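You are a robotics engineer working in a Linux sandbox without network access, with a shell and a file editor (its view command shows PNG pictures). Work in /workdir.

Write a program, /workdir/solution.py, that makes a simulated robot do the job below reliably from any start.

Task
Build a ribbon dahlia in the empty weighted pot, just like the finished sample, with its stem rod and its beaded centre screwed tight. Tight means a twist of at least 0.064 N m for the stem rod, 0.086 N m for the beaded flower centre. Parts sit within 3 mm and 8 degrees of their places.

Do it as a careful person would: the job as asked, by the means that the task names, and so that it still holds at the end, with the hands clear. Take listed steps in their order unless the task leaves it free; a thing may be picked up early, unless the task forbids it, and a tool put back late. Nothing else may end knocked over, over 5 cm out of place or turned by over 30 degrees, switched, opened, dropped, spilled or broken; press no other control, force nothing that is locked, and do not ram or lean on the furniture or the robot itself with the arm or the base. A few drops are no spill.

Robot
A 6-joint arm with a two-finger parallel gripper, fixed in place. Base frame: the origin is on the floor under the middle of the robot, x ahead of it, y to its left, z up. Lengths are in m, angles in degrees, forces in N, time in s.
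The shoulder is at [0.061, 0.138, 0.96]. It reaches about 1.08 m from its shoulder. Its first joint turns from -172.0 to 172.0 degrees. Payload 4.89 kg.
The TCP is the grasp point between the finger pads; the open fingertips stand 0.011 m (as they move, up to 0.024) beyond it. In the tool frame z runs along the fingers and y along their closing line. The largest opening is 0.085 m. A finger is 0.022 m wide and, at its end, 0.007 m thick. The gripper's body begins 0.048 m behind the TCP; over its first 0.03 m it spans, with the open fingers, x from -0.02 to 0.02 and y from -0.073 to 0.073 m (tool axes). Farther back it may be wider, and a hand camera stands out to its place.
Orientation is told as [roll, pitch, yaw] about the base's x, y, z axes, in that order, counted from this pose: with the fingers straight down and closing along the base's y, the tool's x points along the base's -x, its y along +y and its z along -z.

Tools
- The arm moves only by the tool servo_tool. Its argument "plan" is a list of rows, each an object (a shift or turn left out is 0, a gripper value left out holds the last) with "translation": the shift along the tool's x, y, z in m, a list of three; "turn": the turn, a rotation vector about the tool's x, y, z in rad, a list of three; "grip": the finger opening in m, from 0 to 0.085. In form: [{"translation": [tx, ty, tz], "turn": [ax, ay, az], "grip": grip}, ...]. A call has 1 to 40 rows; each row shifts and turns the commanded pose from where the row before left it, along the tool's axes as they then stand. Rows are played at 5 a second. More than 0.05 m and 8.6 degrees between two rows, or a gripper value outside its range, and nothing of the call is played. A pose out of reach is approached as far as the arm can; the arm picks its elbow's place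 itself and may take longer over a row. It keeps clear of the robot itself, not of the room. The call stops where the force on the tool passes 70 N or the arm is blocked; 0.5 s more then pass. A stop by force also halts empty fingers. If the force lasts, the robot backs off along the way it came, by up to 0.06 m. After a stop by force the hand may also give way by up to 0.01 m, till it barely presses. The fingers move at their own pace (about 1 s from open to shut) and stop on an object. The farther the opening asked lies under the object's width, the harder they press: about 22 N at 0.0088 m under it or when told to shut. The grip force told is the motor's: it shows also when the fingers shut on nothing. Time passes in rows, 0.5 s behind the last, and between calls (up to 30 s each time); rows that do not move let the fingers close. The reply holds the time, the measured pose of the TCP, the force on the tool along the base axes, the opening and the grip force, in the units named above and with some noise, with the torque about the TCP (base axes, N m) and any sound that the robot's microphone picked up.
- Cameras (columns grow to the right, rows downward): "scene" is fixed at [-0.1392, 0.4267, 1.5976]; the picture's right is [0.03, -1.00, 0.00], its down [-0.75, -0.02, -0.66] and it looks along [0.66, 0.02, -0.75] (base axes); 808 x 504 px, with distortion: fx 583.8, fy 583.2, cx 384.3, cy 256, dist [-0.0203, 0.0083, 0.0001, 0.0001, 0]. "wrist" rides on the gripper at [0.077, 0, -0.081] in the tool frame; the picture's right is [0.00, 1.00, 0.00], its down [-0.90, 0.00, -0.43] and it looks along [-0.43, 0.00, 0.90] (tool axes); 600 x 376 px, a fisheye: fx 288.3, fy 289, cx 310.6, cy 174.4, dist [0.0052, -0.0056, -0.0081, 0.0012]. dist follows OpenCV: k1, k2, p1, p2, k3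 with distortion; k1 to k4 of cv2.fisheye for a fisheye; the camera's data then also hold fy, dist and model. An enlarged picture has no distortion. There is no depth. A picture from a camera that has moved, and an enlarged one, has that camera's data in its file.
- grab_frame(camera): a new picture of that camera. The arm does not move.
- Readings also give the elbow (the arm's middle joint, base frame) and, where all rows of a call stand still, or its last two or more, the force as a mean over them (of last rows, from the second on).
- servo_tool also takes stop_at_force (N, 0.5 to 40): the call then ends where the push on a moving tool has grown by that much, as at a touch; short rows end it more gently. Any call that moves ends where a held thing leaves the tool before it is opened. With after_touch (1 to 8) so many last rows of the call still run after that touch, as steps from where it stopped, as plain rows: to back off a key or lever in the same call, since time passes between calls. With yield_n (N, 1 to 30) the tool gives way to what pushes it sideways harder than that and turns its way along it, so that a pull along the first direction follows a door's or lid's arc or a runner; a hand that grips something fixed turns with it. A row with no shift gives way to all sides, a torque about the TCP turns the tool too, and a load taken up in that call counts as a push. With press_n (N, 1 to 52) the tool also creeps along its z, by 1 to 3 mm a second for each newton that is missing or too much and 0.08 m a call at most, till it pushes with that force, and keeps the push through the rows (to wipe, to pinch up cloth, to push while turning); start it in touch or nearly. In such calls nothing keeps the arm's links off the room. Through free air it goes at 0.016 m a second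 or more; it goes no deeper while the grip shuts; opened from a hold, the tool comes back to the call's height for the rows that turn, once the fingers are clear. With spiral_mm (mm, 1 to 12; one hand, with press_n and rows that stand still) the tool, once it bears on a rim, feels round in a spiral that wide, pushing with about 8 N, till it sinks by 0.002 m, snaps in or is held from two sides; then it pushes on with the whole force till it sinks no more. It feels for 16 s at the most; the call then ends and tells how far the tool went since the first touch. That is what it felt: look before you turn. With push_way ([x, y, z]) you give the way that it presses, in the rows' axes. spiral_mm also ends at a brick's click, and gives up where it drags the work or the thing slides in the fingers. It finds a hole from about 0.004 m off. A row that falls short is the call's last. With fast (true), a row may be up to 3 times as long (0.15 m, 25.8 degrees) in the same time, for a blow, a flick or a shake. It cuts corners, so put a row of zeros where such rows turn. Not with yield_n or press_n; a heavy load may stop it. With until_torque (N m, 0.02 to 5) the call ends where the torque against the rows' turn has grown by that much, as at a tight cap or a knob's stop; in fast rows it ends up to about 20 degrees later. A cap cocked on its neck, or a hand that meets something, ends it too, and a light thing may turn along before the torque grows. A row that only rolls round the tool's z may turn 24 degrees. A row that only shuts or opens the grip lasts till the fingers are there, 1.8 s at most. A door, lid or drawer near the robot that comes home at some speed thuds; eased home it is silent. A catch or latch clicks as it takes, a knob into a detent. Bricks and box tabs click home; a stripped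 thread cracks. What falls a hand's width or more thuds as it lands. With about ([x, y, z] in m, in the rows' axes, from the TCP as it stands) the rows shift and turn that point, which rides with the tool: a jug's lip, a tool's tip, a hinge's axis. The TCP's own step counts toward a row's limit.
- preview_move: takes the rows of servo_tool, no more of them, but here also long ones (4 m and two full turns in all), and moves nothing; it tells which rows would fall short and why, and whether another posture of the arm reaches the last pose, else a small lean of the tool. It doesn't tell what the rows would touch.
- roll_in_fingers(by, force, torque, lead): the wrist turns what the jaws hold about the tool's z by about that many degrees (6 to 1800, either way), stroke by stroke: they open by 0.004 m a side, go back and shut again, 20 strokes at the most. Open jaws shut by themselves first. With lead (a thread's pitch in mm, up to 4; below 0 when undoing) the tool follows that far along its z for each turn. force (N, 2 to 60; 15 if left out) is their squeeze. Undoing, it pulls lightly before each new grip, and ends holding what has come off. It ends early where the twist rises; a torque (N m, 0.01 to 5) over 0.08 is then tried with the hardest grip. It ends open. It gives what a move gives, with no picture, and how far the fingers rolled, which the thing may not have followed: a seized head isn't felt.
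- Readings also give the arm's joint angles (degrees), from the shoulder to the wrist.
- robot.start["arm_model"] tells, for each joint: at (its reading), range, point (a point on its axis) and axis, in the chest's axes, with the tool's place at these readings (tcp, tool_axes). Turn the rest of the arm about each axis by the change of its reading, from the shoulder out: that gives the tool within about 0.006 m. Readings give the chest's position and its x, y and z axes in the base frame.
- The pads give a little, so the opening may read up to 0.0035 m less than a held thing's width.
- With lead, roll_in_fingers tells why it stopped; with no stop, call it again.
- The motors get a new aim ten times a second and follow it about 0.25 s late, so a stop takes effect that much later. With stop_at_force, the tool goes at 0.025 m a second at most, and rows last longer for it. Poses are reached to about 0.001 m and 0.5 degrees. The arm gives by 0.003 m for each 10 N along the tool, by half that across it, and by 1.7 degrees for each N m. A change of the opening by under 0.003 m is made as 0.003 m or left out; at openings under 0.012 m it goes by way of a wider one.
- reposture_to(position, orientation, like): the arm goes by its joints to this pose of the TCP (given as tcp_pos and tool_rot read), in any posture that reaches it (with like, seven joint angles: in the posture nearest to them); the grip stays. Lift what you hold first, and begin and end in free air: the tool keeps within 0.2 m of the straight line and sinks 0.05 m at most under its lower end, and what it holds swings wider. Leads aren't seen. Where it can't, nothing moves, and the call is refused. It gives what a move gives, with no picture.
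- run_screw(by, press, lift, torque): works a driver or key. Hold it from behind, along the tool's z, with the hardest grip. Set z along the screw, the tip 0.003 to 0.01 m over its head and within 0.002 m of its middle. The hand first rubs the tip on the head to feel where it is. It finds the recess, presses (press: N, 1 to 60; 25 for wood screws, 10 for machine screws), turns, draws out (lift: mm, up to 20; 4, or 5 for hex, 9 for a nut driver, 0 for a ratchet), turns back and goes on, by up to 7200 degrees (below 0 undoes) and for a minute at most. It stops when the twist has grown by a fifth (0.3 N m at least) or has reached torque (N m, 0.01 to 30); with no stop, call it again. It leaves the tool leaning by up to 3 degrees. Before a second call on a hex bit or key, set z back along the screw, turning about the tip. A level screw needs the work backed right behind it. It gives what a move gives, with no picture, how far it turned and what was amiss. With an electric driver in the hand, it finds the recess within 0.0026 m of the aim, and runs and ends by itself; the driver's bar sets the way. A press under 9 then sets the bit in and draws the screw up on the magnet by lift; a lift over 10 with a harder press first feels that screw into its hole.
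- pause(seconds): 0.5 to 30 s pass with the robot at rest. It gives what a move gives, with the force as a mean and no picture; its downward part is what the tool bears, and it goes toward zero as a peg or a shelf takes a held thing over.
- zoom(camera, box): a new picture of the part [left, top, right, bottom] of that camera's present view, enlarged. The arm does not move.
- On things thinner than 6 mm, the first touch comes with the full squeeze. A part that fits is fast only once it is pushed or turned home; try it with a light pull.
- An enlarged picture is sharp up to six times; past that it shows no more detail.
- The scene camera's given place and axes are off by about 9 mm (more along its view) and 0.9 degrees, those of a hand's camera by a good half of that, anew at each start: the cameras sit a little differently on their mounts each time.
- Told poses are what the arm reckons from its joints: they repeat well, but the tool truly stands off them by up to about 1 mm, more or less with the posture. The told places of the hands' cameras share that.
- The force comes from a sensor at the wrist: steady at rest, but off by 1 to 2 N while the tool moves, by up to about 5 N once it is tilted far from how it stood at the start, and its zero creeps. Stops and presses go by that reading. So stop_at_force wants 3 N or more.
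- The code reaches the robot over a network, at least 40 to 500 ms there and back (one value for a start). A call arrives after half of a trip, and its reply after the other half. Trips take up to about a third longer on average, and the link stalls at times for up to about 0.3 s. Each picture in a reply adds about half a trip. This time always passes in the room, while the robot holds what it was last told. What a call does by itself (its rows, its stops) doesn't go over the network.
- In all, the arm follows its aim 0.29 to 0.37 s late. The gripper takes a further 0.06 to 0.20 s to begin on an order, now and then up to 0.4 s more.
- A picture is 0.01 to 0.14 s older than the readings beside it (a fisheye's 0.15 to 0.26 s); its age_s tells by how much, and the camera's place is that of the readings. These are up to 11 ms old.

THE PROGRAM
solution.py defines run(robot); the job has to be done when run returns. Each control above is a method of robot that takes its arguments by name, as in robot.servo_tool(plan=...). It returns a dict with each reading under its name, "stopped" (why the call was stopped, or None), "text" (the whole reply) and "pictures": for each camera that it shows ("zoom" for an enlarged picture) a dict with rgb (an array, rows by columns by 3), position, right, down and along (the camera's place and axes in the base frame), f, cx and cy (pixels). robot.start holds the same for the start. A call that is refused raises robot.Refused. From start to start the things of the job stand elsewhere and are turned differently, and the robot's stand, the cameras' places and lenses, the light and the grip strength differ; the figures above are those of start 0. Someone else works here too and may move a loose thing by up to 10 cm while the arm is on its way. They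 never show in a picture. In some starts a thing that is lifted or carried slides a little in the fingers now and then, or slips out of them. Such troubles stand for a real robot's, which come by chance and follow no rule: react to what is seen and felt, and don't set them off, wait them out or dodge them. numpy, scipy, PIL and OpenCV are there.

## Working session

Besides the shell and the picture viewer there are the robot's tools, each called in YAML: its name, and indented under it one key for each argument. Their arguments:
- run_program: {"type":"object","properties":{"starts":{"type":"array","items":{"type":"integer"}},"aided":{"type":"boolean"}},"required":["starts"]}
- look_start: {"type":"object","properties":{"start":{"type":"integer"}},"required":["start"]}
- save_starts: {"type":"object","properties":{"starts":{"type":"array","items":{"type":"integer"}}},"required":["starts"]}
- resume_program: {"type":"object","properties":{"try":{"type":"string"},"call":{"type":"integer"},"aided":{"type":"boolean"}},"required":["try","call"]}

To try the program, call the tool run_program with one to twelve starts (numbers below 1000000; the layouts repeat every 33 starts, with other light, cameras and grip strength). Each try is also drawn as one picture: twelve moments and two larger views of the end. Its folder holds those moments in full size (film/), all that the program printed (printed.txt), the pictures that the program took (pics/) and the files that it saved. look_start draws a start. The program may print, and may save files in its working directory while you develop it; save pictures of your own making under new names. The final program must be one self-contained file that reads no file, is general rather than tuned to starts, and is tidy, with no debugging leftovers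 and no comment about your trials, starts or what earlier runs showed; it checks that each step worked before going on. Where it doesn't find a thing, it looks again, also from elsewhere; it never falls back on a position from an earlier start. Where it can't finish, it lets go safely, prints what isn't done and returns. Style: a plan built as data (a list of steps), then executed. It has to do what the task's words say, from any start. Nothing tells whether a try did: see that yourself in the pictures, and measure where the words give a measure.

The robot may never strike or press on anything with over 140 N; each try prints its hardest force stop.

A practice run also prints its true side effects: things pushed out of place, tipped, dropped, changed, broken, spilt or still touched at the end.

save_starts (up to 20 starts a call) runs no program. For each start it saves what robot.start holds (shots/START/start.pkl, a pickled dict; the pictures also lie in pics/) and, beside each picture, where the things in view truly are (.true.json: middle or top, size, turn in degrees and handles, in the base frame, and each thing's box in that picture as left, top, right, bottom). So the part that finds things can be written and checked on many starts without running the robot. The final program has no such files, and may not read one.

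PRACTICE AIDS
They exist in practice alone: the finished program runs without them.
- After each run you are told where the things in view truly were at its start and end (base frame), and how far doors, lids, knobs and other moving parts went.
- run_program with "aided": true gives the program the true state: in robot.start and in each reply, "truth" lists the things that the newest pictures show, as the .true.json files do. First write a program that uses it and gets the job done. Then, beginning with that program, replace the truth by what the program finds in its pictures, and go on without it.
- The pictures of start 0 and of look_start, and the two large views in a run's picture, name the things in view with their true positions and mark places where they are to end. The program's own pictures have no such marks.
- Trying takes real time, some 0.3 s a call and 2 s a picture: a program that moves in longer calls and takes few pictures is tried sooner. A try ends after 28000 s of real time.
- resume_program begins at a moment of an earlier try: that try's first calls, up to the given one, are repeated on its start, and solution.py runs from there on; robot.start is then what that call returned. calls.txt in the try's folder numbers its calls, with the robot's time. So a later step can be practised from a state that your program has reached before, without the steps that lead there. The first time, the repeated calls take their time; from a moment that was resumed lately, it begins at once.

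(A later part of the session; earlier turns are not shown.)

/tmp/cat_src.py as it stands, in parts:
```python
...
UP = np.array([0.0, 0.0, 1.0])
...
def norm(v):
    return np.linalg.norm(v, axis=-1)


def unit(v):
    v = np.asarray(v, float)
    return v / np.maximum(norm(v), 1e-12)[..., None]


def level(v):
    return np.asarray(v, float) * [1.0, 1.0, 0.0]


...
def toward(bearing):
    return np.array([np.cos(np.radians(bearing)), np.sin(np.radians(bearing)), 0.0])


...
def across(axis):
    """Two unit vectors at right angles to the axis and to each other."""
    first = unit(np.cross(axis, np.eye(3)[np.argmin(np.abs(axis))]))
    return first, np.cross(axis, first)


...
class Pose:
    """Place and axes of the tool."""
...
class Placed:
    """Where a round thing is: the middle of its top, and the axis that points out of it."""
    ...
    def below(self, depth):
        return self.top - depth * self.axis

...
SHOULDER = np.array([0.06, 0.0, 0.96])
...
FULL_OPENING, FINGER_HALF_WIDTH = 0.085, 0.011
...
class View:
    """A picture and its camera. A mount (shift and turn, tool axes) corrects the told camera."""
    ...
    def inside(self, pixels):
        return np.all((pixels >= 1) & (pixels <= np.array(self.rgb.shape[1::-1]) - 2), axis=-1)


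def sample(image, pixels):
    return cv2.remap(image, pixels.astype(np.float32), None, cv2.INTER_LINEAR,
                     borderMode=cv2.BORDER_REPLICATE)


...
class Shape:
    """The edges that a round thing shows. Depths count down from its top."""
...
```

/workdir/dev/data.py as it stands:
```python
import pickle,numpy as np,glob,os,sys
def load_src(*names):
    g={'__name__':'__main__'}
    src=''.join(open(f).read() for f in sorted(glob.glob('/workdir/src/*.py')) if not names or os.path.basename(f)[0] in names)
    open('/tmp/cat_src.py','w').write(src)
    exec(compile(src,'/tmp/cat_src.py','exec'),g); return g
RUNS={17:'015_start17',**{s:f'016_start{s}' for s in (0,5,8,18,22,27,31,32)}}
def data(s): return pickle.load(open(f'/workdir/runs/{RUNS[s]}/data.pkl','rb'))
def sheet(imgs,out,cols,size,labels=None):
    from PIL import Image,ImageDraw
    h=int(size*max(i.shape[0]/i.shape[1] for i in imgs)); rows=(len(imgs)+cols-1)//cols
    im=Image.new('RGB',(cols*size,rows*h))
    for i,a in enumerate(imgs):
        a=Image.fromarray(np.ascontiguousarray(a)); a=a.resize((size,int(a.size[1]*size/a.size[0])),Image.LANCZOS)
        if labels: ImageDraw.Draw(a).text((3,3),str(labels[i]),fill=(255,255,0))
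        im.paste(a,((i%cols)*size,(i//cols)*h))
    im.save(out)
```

View /workdir/view/a.png

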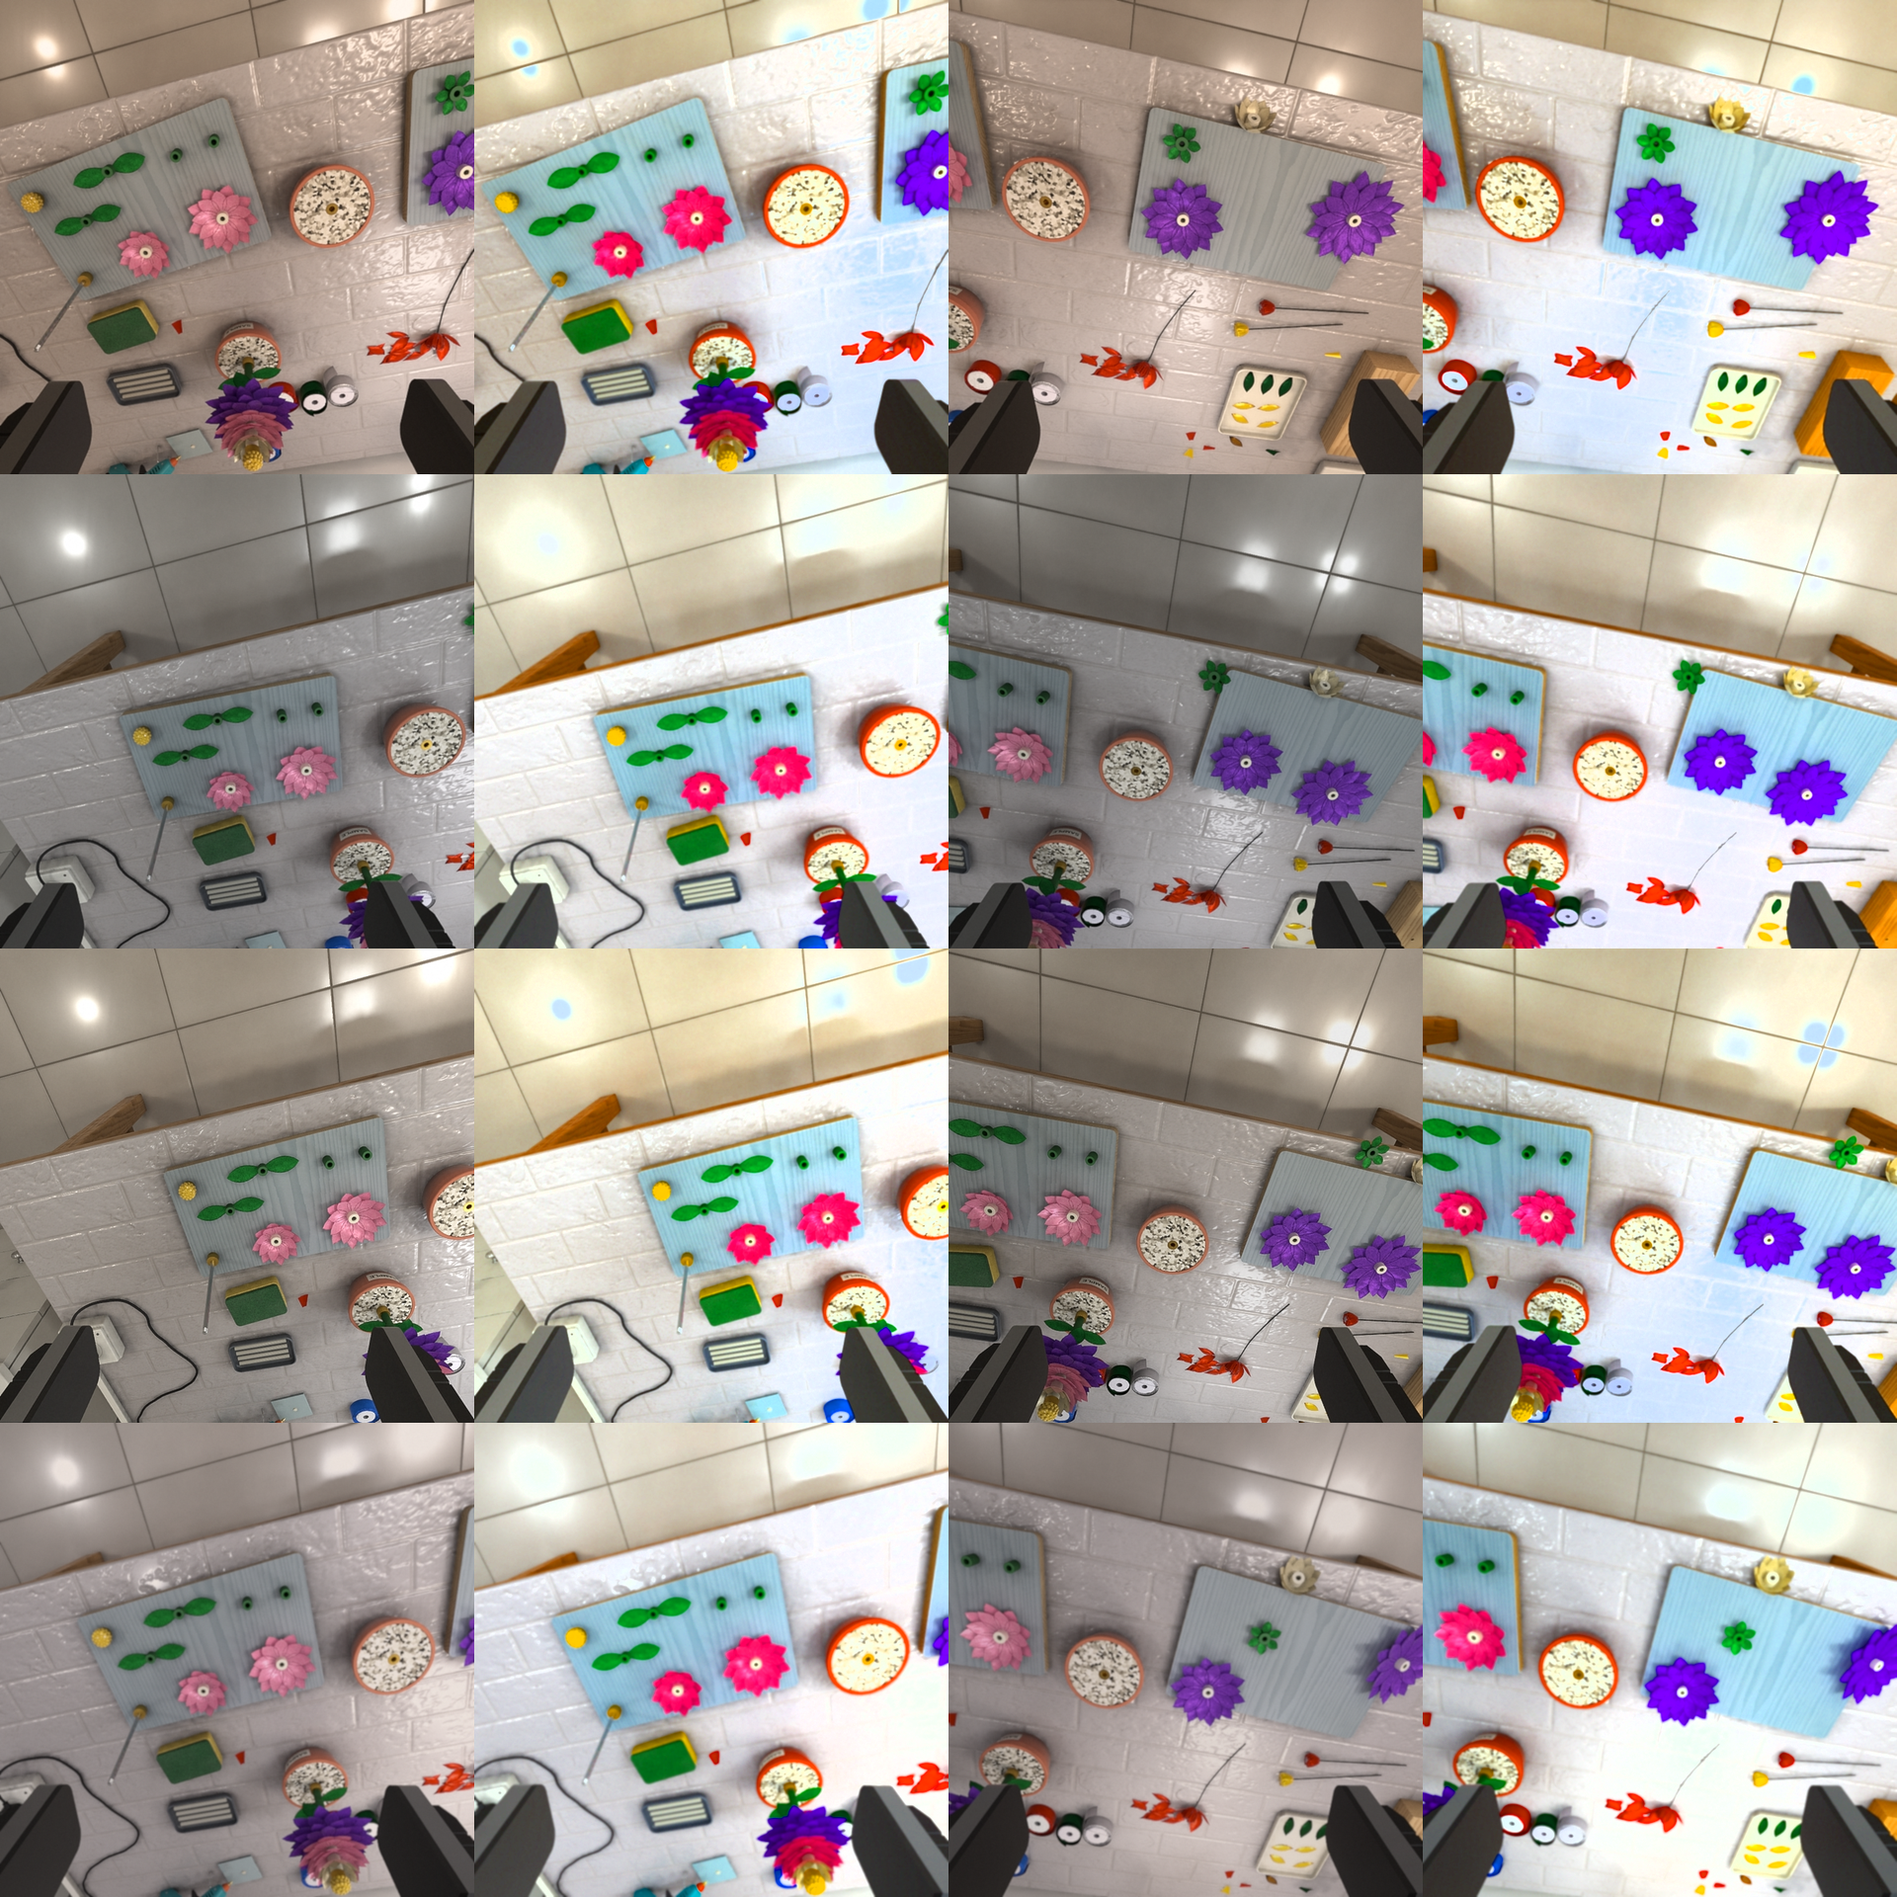

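```bash
cd /workdir; cat > src/e_colour.py <<'E'

# --------------------------------------------------------------------------- colours

# Hue from and to, then saturation from and to, in a picture whose grey is balanced.
COLOURS = {"green": (100, 155, 0.22, 1.0), "purple": (250, 295, 0.35, 1.0),
           "pink": (320, 355, 0.2, 0.62), "beige": (37, 60, 0.15, 0.42),
           "yellow": (38, 58, 0.44, 1.0), "clay": (6, 25, 0.25, 0.62),
           "board": (175, 220, 0.07, 0.3), "any": (0, 360, 0.2, 1.0)}
BANDS = 0.001 * np.array([0, 5, 9, 13, 18, 24, 31, 39, 47, 56, 66, 76])
CELL = 0.0015


class ColourMap:
    """Tells which colour a picture shows at places in the room."""

    def __init__(self, view):
        self.view = view
        some = view.rgb.reshape(-1, 3)[::7].astype(np.float32)
        darkest = some.min(axis=1)
        grey = some[(darkest >= np.quantile(darkest, 0.6)) & (darkest <= np.quantile(darkest, 0.9))]
        balanced = cv2.GaussianBlur(view.rgb.astype(np.float32), (0, 0), 0.8) / np.median(grey, axis=0)
        self.hsv = cv2.cvtColor(balanced, cv2.COLOR_RGB2HSV)

    def shows(self, colour, points):
        """For a grid of points: how far each has the colour, and whether it is in the picture."""
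        hue, saturation, value = np.moveaxis(self.hsv, 2, 0)
        first, last, pale, strong = COLOURS[colour]
        mask = ((hue >= first) & (hue <= last) & (saturation >= pale) & (saturation <= strong)
                & (value > 0.16))
        pixels = self.view.pixels(points)
        seen = self.view.inside(pixels).astype(np.float32)
        return sample(mask.astype(np.float32), pixels) * seen, seen

    def bands(self, colour, placed):
        """The colour's share in each ring-shaped band round a thing's axis."""
        first, second = across(placed.axis)
        angle = np.linspace(0, 2 * np.pi, 120, endpoint=False)[:, None]
        radii = np.linspace(BANDS[:-1], BANDS[1:], 9)[1::2].T.reshape(-1, 1, 1)
        mask, seen = self.shows(colour, placed.top + radii * (np.cos(angle) * first + np.sin(angle) * second))
        return mask.reshape(len(BANDS) - 1, -1).sum(axis=1) / (seen.reshape(len(BANDS) - 1, -1).sum(axis=1) + 1)

    def spots(self, colour, shares, middle, span):
        """Places on the level of a point, near it, where the bands have about these shares."""
        steps = np.arange(-span, span, CELL)
        grid = middle + np.stack([*np.meshgrid(steps, steps), np.zeros((len(steps),) * 2)], axis=-1)
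        mask, seen = self.shows(colour, grid)
        misfit = np.zeros_like(mask)
        for share, inner, outer in zip(shares, BANDS, BANDS[1:]):
            cells = np.arange(-int(outer / CELL), int(outer / CELL) + 1) * CELL
            radius = np.hypot(*np.meshgrid(cells, cells))
            band = ((radius >= inner) & (radius < outer)).astype(np.float32)
            band /= band.sum()
            found = cv2.filter2D(mask, -1, band, borderType=cv2.BORDER_CONSTANT)
            visible = cv2.filter2D(seen, -1, band, borderType=cv2.BORDER_CONSTANT)
            misfit += (found / np.maximum(visible, 0.5) - share) ** 2 + 0.03 * (1 - visible)
        misfit = np.sqrt(np.maximum(misfit, 0) / np.sum(np.square(shares)))
        best = (misfit == ndimage.minimum_filter(misfit, 15)) & (misfit < 0.6)
        return [(float(misfit[cell]), grid[cell]) for cell in zip(*np.nonzero(best))]

    def long_way(self, colour, placed, length):
        """The direction across a thing's axis in which its colour reaches farthest."""
        first, second = across(placed.axis)
        angle = np.radians(np.arange(180))
        ways = np.cos(angle)[:, None] * first + np.sin(angle)[:, None] * second
        mask, _ = self.shows(colour, placed.top + np.linspace(-length, length, 60)[:, None, None] * ways)
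        reach = ndimage.gaussian_filter1d(mask.sum(axis=0), 8, mode="wrap")
        return ways[np.argmax(reach)]

E
cd dev; cat > t_prof.py <<'E'
from data import *
globals().update(load_src())
M=pickle.load(open('mounts.pkl','rb'))
COL={'weighted pot':('clay',0.812),'stem rod':('yellow',0.787),'stem sleeve':('green',0.789),'leaf collar':('green',0.787),'calyx':('green',0.787),'beaded flower centre':('yellow',0.792),'smallest petal ring':('beige',0.79),'small petal ring':('pink',0.792),'medium petal ring':('pink',0.791),'large petal ring':('purple',0.789),'largest petal ring':('purple',0.787)}
st={}
for s in RUNS:
    S,things,_=data(s)
    for tag,p,tp,tR in S:
        if tag not in('survey','wide') and tag[0]!='near': continue
        v=View(p,Pose(tp,tR),M[s][0]); cm=ColourMap(v)
        for t in things:
            n=t['name']; c=np.array(t['centre'])
            if n not in COL or (tag[0]=='near' and tag[2]!=t['centre']): continue
            c=level(c)+UP*(COL[n][1]-(0.012 if c[2]<0.78 else 0)); px=v.pixels(c+0.03*np.array([toward(a) for a in range(0,360,15)]))
            if not v.inside(px).all() or px[:,1].max()>(215 if v.rgb.shape[0]<400 else 450) or norm(c-v.eye)>0.7: continue
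            st.setdefault((n,tag if isinstance(tag,str) else tag[0]),[]).append(cm.bands(COL[n][0],Placed(c,UP)))
np.set_printoptions(linewidth=200,suppress=True)
for k in sorted(st):
    a=np.array(st[k]); print(k[0][:14].ljust(14),k[1].ljust(6),'%2d'%len(a),np.round(np.median(a,0),2),'sd %.2f'%a.std(0).max())
E
python t_prof.py
```

```text
beaded flower  near    5 [0.98 0.99 0.89 0.09 0.   0.   0.   0.   0.   0.   0.  ] sd 0.03
beaded flower  survey 18 [1.   1.   0.82 0.13 0.   0.   0.   0.   0.   0.   0.  ] sd 0.05
beaded flower  wide   24 [1.   1.   0.7  0.11 0.   0.   0.   0.   0.   0.   0.  ] sd 0.08
calyx          near    3 [0.65 1.   0.98 0.85 0.46 0.02 0.   0.   0.   0.   0.  ] sd 0.09
calyx          survey 16 [0.91 1.   1.   0.9  0.45 0.02 0.   0.   0.   0.   0.  ] sd 0.13
calyx          wide   26 [1.   1.   1.   0.93 0.45 0.02 0.   0.   0.   0.   0.  ] sd 0.07
large petal ri near    3 [0.   0.1  0.84 1.   1.   1.   1.   0.96 0.39 0.02 0.  ] sd 0.04
large petal ri survey 15 [0.   0.09 0.73 1.   1.   1.   1.   0.95 0.37 0.01 0.  ] sd 0.07
large petal ri wide   23 [0.   0.15 0.72 0.99 1.   1.   1.   0.94 0.32 0.   0.  ] sd 0.09
largest petal  near    4 [0.   0.11 0.72 1.   1.   1.   1.   0.98 0.73 0.22 0.02] sd 0.11
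largest petal  survey  9 [0.   0.12 0.71 1.   1.   1.   1.   1.   0.82 0.23 0.  ] sd 0.13
largest petal  wide   15 [0.   0.09 0.71 1.   1.   1.   1.   1.   0.82 0.19 0.  ] sd 0.20
leaf collar    near   10 [0.8  0.82 0.42 0.36 0.32 0.28 0.21 0.16 0.12 0.08 0.05] sd 0.07
leaf collar    survey 32 [0.91 0.92 0.51 0.38 0.34 0.29 0.22 0.16 0.12 0.09 0.06] sd 0.12
leaf collar    wide   51 [1.   0.83 0.54 0.41 0.35 0.3  0.23 0.17 0.12 0.09 0.06] sd 0.10
medium petal r near    4 [0.   0.3  0.78 1.   1.   1.   0.99 0.53 0.05 0.   0.  ] sd 0.11
medium petal r survey 17 [0.   0.22 0.76 0.99 1.   1.   0.98 0.47 0.03 0.   0.  ] sd 0.13
medium petal r wide   26 [0.   0.28 0.76 0.99 1.   1.   0.98 0.45 0.02 0.   0.  ] sd 0.15
small petal ri near    5 [0.   0.28 0.78 1.   1.   0.98 0.5  0.04 0.   0.   0.  ] sd 0.08
small petal ri survey 16 [0.   0.21 0.81 1.   1.   0.99 0.43 0.04 0.   0.   0.  ] sd 0.10
small petal ri wide   25 [0.   0.29 0.77 0.98 1.   0.99 0.42 0.01 0.   0.   0.  ] sd 0.13
smallest petal near    4 [0.27 0.54 1.   1.   0.87 0.2  0.   0.   0.   0.   0.  ] sd 0.35
smallest petal survey 16 [0.19 0.3  0.83 1.   0.77 0.19 0.02 0.02 0.02 0.01 0.01] sd 0.19
smallest petal wide   22 [0.   0.24 0.7  0.95 0.62 0.13 0.   0.   0.   0.   0.  ] sd 0.24
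stem rod       near    9 [0.97 0.8  0.12 0.   0.   0.   0.   0.   0.   0.   0.01] sd 0.09
stem rod       survey 15 [1.   0.82 0.29 0.01 0.   0.   0.   0.   0.   0.   0.05] sd 0.06
stem rod       wide   20 [0.94 0.48 0.13 0.   0.   0.   0.   0.   0.   0.   0.06] sd 0.19
stem sleeve    near   13 [0.92 0.73 0.19 0.   0.   0.   0.   0.06 0.1  0.06 0.03] sd 0.03
stem sleeve    survey 35 [0.94 0.69 0.17 0.   0.   0.   0.   0.04 0.06 0.02 0.  ] sd 0.11
stem sleeve    wide   59 [0.98 0.58 0.14 0.   0.   0.   0.   0.04 0.05 0.03 0.  ] sd 0.10
weighted pot   survey 16 [0.   0.   0.   0.   0.   0.   0.   0.02 0.71 0.13 0.  ] sd 0.08
weighted pot   wide   28 [0.   0.   0.   0.   0.   0.   0.   0.03 0.57 0.2  0.05] sd 0.13
```

```bash
cd /workdir; cat > src/g_parts.py <<'E'

# --------------------------------------------------------------------------- the parts

@dataclass(frozen=True)
class Kind:
    """A kind of part: how it looks and how the fingers take it."""
    name: str
    colour: str
    shares: tuple      # of its colour, in the BANDS round its axis
    shape: Shape
    height: float      # of its hub
    radius: float      # over its petals or leaves
    widths: tuple      # least and greatest finger opening when it is held
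    depth: float       # how far under its top the fingertips may come

    @property
    def opening(self):
        return min(FULL_OPENING, self.widths[1] + (0.006 if self.widths[1] < 0.02 else 0.011))

    def bulk(self, placed):
        """Points round the room that the part takes up."""
        first, second = across(placed.axis)
        rim = [self.radius * (np.cos(a) * first + np.sin(a) * second) for a in np.arange(12) * np.pi / 6]
        depths = np.linspace(0, self.height, 2 + int(self.height / 0.03))
        return np.array([placed.below(depth) + offset for depth in depths for offset in rim])


def hub(radius, shown):
    """A tube whose outside shows down to some depth."""
    return Shape(rims=((radius, 0.0002), (0.00322, 0.0007)), arcs=((radius, shown),),
                 sides=((radius, 0.002, shown - 0.001),))


def ring(name, colour, outer_shares, radius, widths, depth):
    return Kind(f"{name} petal ring", colour, (0, 0.2, 0.75, 1, *outer_shares), hub(0.00798, 0.0107),
                0.013, radius, widths, depth)


BENCH_GUESS, BOARD = 0.76, 0.018
POT_RADIUS, POT_HEIGHT, POT_SHARES = 0.053, 0.052, (0, 0, 0, 0, 0, 0, 0, 0.03, 0.68, 0.17, 0.02)
INSERT = Shape(rims=((0.008, 0.0), (0.004, 0.0)))
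FLOWER_RADIUS, FLOWER_HEIGHT = 0.068, 0.198
PITCH, THREAD = 0.001, 0.006
ROD_RADIUS, ROD_STANDS, FOOT_DEPTH, FOOT_HEIGHT = 0.003, 0.176, 0.162, 0.014
ROD_FOOT = Shape(rims=((0.0093, FOOT_DEPTH),), arcs=((0.0093, ROD_STANDS),),
                 sides=((0.0093, FOOT_DEPTH + 0.002, ROD_STANDS), (ROD_RADIUS, 0.12, 0.15)), grain=0.0007)
ROD_TIP = Shape(rims=((0.0019, 0.0),), arcs=((ROD_RADIUS, 0.0083),),
                sides=((ROD_RADIUS, 0.001, 0.012), (ROD_RADIUS, 0.012, 0.026)), grain=0.0003)

ROD = Kind("stem rod", "yellow", (1, 0.75, 0.22, 0, 0, 0), ROD_FOOT, 0.184, 0.0095, (0.003, 0.009), 0.036)
SLEEVE = Kind("stem sleeve", "green", (0.93, 0.7, 0.2, 0.02, 0, 0), hub(0.00646, 0.0216),
              0.022, 0.0065, (0.0095, 0.0155), 0.014)
COLLAR = Kind("leaf collar", "green", (0.9, 0.87, 0.5, 0.38, 0.34, 0.29, 0.22, 0.16),
              hub(0.00696, 0.0136), 0.014, 0.052, (0.0105, 0.0165), 0.008)
CALYX = Kind("calyx", "green", (0.85, 1, 1, 0.9, 0.45, 0.02, 0),
             Shape(rims=((0.00796, 0.0002), (0.00322, 0.0007))), 0.015, 0.024, (0.036, 0.05), 0.0115)
LARGEST = ring("largest", "purple", (1, 1, 1, 1, 0.8, 0.22, 0), 0.066, (0.0125, 0.0175), 0.0085)
LARGE = ring("large", "purple", (1, 1, 1, 0.95, 0.37, 0.01, 0), 0.057, (0.0125, 0.0175), 0.0075)
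MEDIUM = ring("medium", "pink", (1, 1, 0.98, 0.48, 0.03, 0), 0.047, (0.0125, 0.0175), 0.0062)
SMALL = ring("small", "pink", (1, 0.99, 0.45, 0.03, 0), 0.038, (0.062, 0.079), 0.009)
SMALLEST = ring("smallest", "beige", (0.78, 0.18, 0.02, 0.02), 0.0265, (0.045, 0.056), 0.009)
CENTRE = Kind("beaded centre", "yellow", (1, 1, 0.82, 0.12, 0, 0),
              Shape(balls=((0.0121, 0.0115),), arcs=((0.009, 0.028),), grain=0.0009),
              0.028, 0.0125, (0.02, 0.027), 0.019)
KINDS = (ROD, SLEEVE, COLLAR, CALYX, LARGEST, LARGE, MEDIUM, SMALL, SMALLEST, CENTRE)

E
cd dev; cat > t_spot.py <<'E'
from data import *
import time
globals().update(load_src())
for s in RUNS:
    S,things,_=data(s); out=[]; t0=time.time()
    maps=[ColourMap(View(p,Pose(tp,tR),np.zeros(6))) for tag,p,tp,tR in S if tag in('survey','wide')][2:6]
    for k in KINDS+(None,):
        name='weighted pot' if k is None else {'beaded centre':'beaded flower centre'}.get(k.name,k.name)
        T=[np.array(t['centre']) for t in things if t['name']==name]; c=[]
        for cm in maps:
            mid=level(cm.view.eye)+0.25*unit(level(cm.view.axes[:,2]))+UP*(0.812 if k is None else 0.789)
            c+=cm.spots('clay' if k is None else k.colour,POT_SHARES if k is None else k.shares,mid,0.45)
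        c=[x for x in sorted(c,key=lambda x:x[0]) if norm(level(x[1]-SHOULDER))<1.15]
        tr=[min([m for m,p in c if norm(level(p-t))<0.02],default=9) for t in T]
        fa=[(round(m,2),np.round(p[:2],2).tolist()) for m,p in c if all(norm(level(p-t))>0.025 for t in T)][:1]
        out.append('%s %s/%s'%(name[:8],np.round(max(tr),2),fa[0][0] if fa else '-')+(str(fa[0][1]) if fa and (fa[0][0]<max(tr)+0.03 or k is None) else ''))
    print(s,' | '.join(out),'%.1fs'%(time.time()-t0))
E
python t_spot.py
```

```text
17 stem rod 9/0.06[0.89, 0.64] | stem sle 0.07/0.06[0.56, 0.99] | leaf col 0.07/0.08[0.93, 0.68] | calyx 9/0.15[0.92, 0.43] | largest  0.26/0.2[0.42, 0.77] | large pe 0.01/0.15 | medium p 0.02/0.31 | small pe 0.07/0.3 | smallest 0.27/0.56 | beaded f 0.04/0.05[0.52, 0.89] | weighted 0.02/0.13[0.87, 0.62] 12.8s
0 stem rod 0.1/0.02[0.88, 0.54] | stem sle 0.1/0.1[0.54, 0.9] | leaf col 0.05/0.07[0.9, 0.55] | calyx 0.05/0.16 | largest  0.01/0.17 | large pe 0.01/0.2 | medium p 0.04/0.29 | small pe 0.03/0.31 | smallest 0.44/0.5 | beaded f 0.01/0.02[0.5, 0.8] | weighted 0.08/0.14[0.86, 0.52] 12.4s
5 stem rod 0.07/0.06[0.88, 0.72] | stem sle 0.03/0.18 | leaf col 0.06/0.13 | calyx 0.03/0.18 | largest  0.04/0.19 | large pe 0.02/0.18 | medium p 0.02/0.3 | small pe 0.02/0.28 | smallest 0.05/0.55 | beaded f 0.05/0.06[0.54, 0.98] | weighted 0.06/0.17[0.86, 0.7] 12.4s
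8 stem rod 0.06/0.04[0.83, 0.74] | stem sle 0.05/0.24 | leaf col 0.04/0.07 | calyx 0.06/0.18 | largest  0.03/0.18 | large pe 0.02/0.2 | medium p 0.02/0.29 | small pe 0.04/0.32 | smallest 0.4/- | beaded f 0.03/0.06 | weighted 0.04/0.15[0.81, 0.72] 12.7s
18 stem rod 0.05/0.03[0.76, 0.72] | stem sle 0.05/0.29 | leaf col 0.03/0.1 | calyx 0.07/0.2 | largest  0.04/0.2 | large pe 0.02/0.18 | medium p 0.04/0.32 | small pe 0.05/0.29 | smallest 0.32/- | beaded f 0.04/0.22 | weighted 0.08/0.18[0.74, 0.7] 12.5s
22 stem rod 0.04/0.06[0.86, 0.72] | stem sle 0.04/0.06[0.87, 0.75] | leaf col 0.04/0.12 | calyx 0.03/0.17 | largest  0.02/0.19 | large pe 0.02/0.19 | medium p 0.03/0.31 | small pe 0.03/0.31 | smallest 0.13/- | beaded f 0.01/0.06 | weighted 0.03/0.13[0.84, 0.7] 12.5s
27 stem rod 0.04/0.02[0.84, 0.62] | stem sle 0.07/0.13 | leaf col 0.07/0.08[0.83, 0.65] | calyx 0.07/0.23 | largest  0.26/0.2[0.48, 0.68] | large pe 0.03/0.16 | medium p 0.02/0.31 | small pe 0.03/0.3 | smallest 0.14/0.56 | beaded f 0.01/0.04[0.46, 0.89] | weighted 0.1/0.13[0.81, 0.61] 12.6s
31 stem rod 0.05/0.03[0.8, 0.63] | stem sle 0.05/0.11 | leaf col 0.04/0.07 | calyx 0.05/0.16 | largest  0.01/0.19 | large pe 0.01/0.2 | medium p 0.02/0.31 | small pe 0.04/0.31 | smallest 0.1/0.53 | beaded f 0.02/0.04[0.46, 0.91] | weighted 0.09/0.11[0.78, 0.62] 12.8s
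32 stem rod 0.02/0.04[0.7, 0.68] | stem sle 0.18/0.25 | leaf col 0.07/0.08[0.73, 0.68] | calyx 0.02/0.21 | largest  0.03/0.18 | large pe 0.01/0.2 | medium p 0.03/0.3 | small pe 0.03/0.34 | smallest 0.07/0.35 | beaded f 0.03/0.04[0.36, 0.94] | weighted 0.13/0.12[0.69, 0.66] 13.1s
```

```bash
cd /workdir/dev; cat > t_mask.py <<'E'
from data import *
globals().update(load_src())
im=[];lb=[]
for s,name,col in [(17,'stem rod','yellow'),(17,'calyx','green')]+[(s,'smallest petal ring','beige') for s in (0,8,17,18,27,32)]:
    S,things,_=data(s); c=np.array([t for t in things if t['name']==name][0]['centre']); c[2]=0.789
    n=0
    for tag,p,tp,tR in S:
        if tag=='survey' or (tag[0]=='near' and tag[1]==name):
            v=View(p,Pose(tp,tR),np.zeros(6))
            if not v.inside(v.pixels(c)) or (tag=='survey' and n>=2): continue
            n+=1
            st=np.arange(-0.06,0.06,0.0006); g=c+np.stack([*np.meshgrid(st,-st),np.zeros((len(st),)*2)],-1)
            cm=ColourMap(v); m,_=cm.shows(col,g); b,_=cm.shows('board',g); r=sample(v.rgb,v.pixels(g))
            im+= [r,(np.stack([m,m,b],-1)*255).astype(np.uint8)]; lb+=[s,tag if tag=='survey' else 'near']
sheet(im,'../view/a.png',12,150,lb)
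E
python t_mask.py
```

```text
(no output)
```

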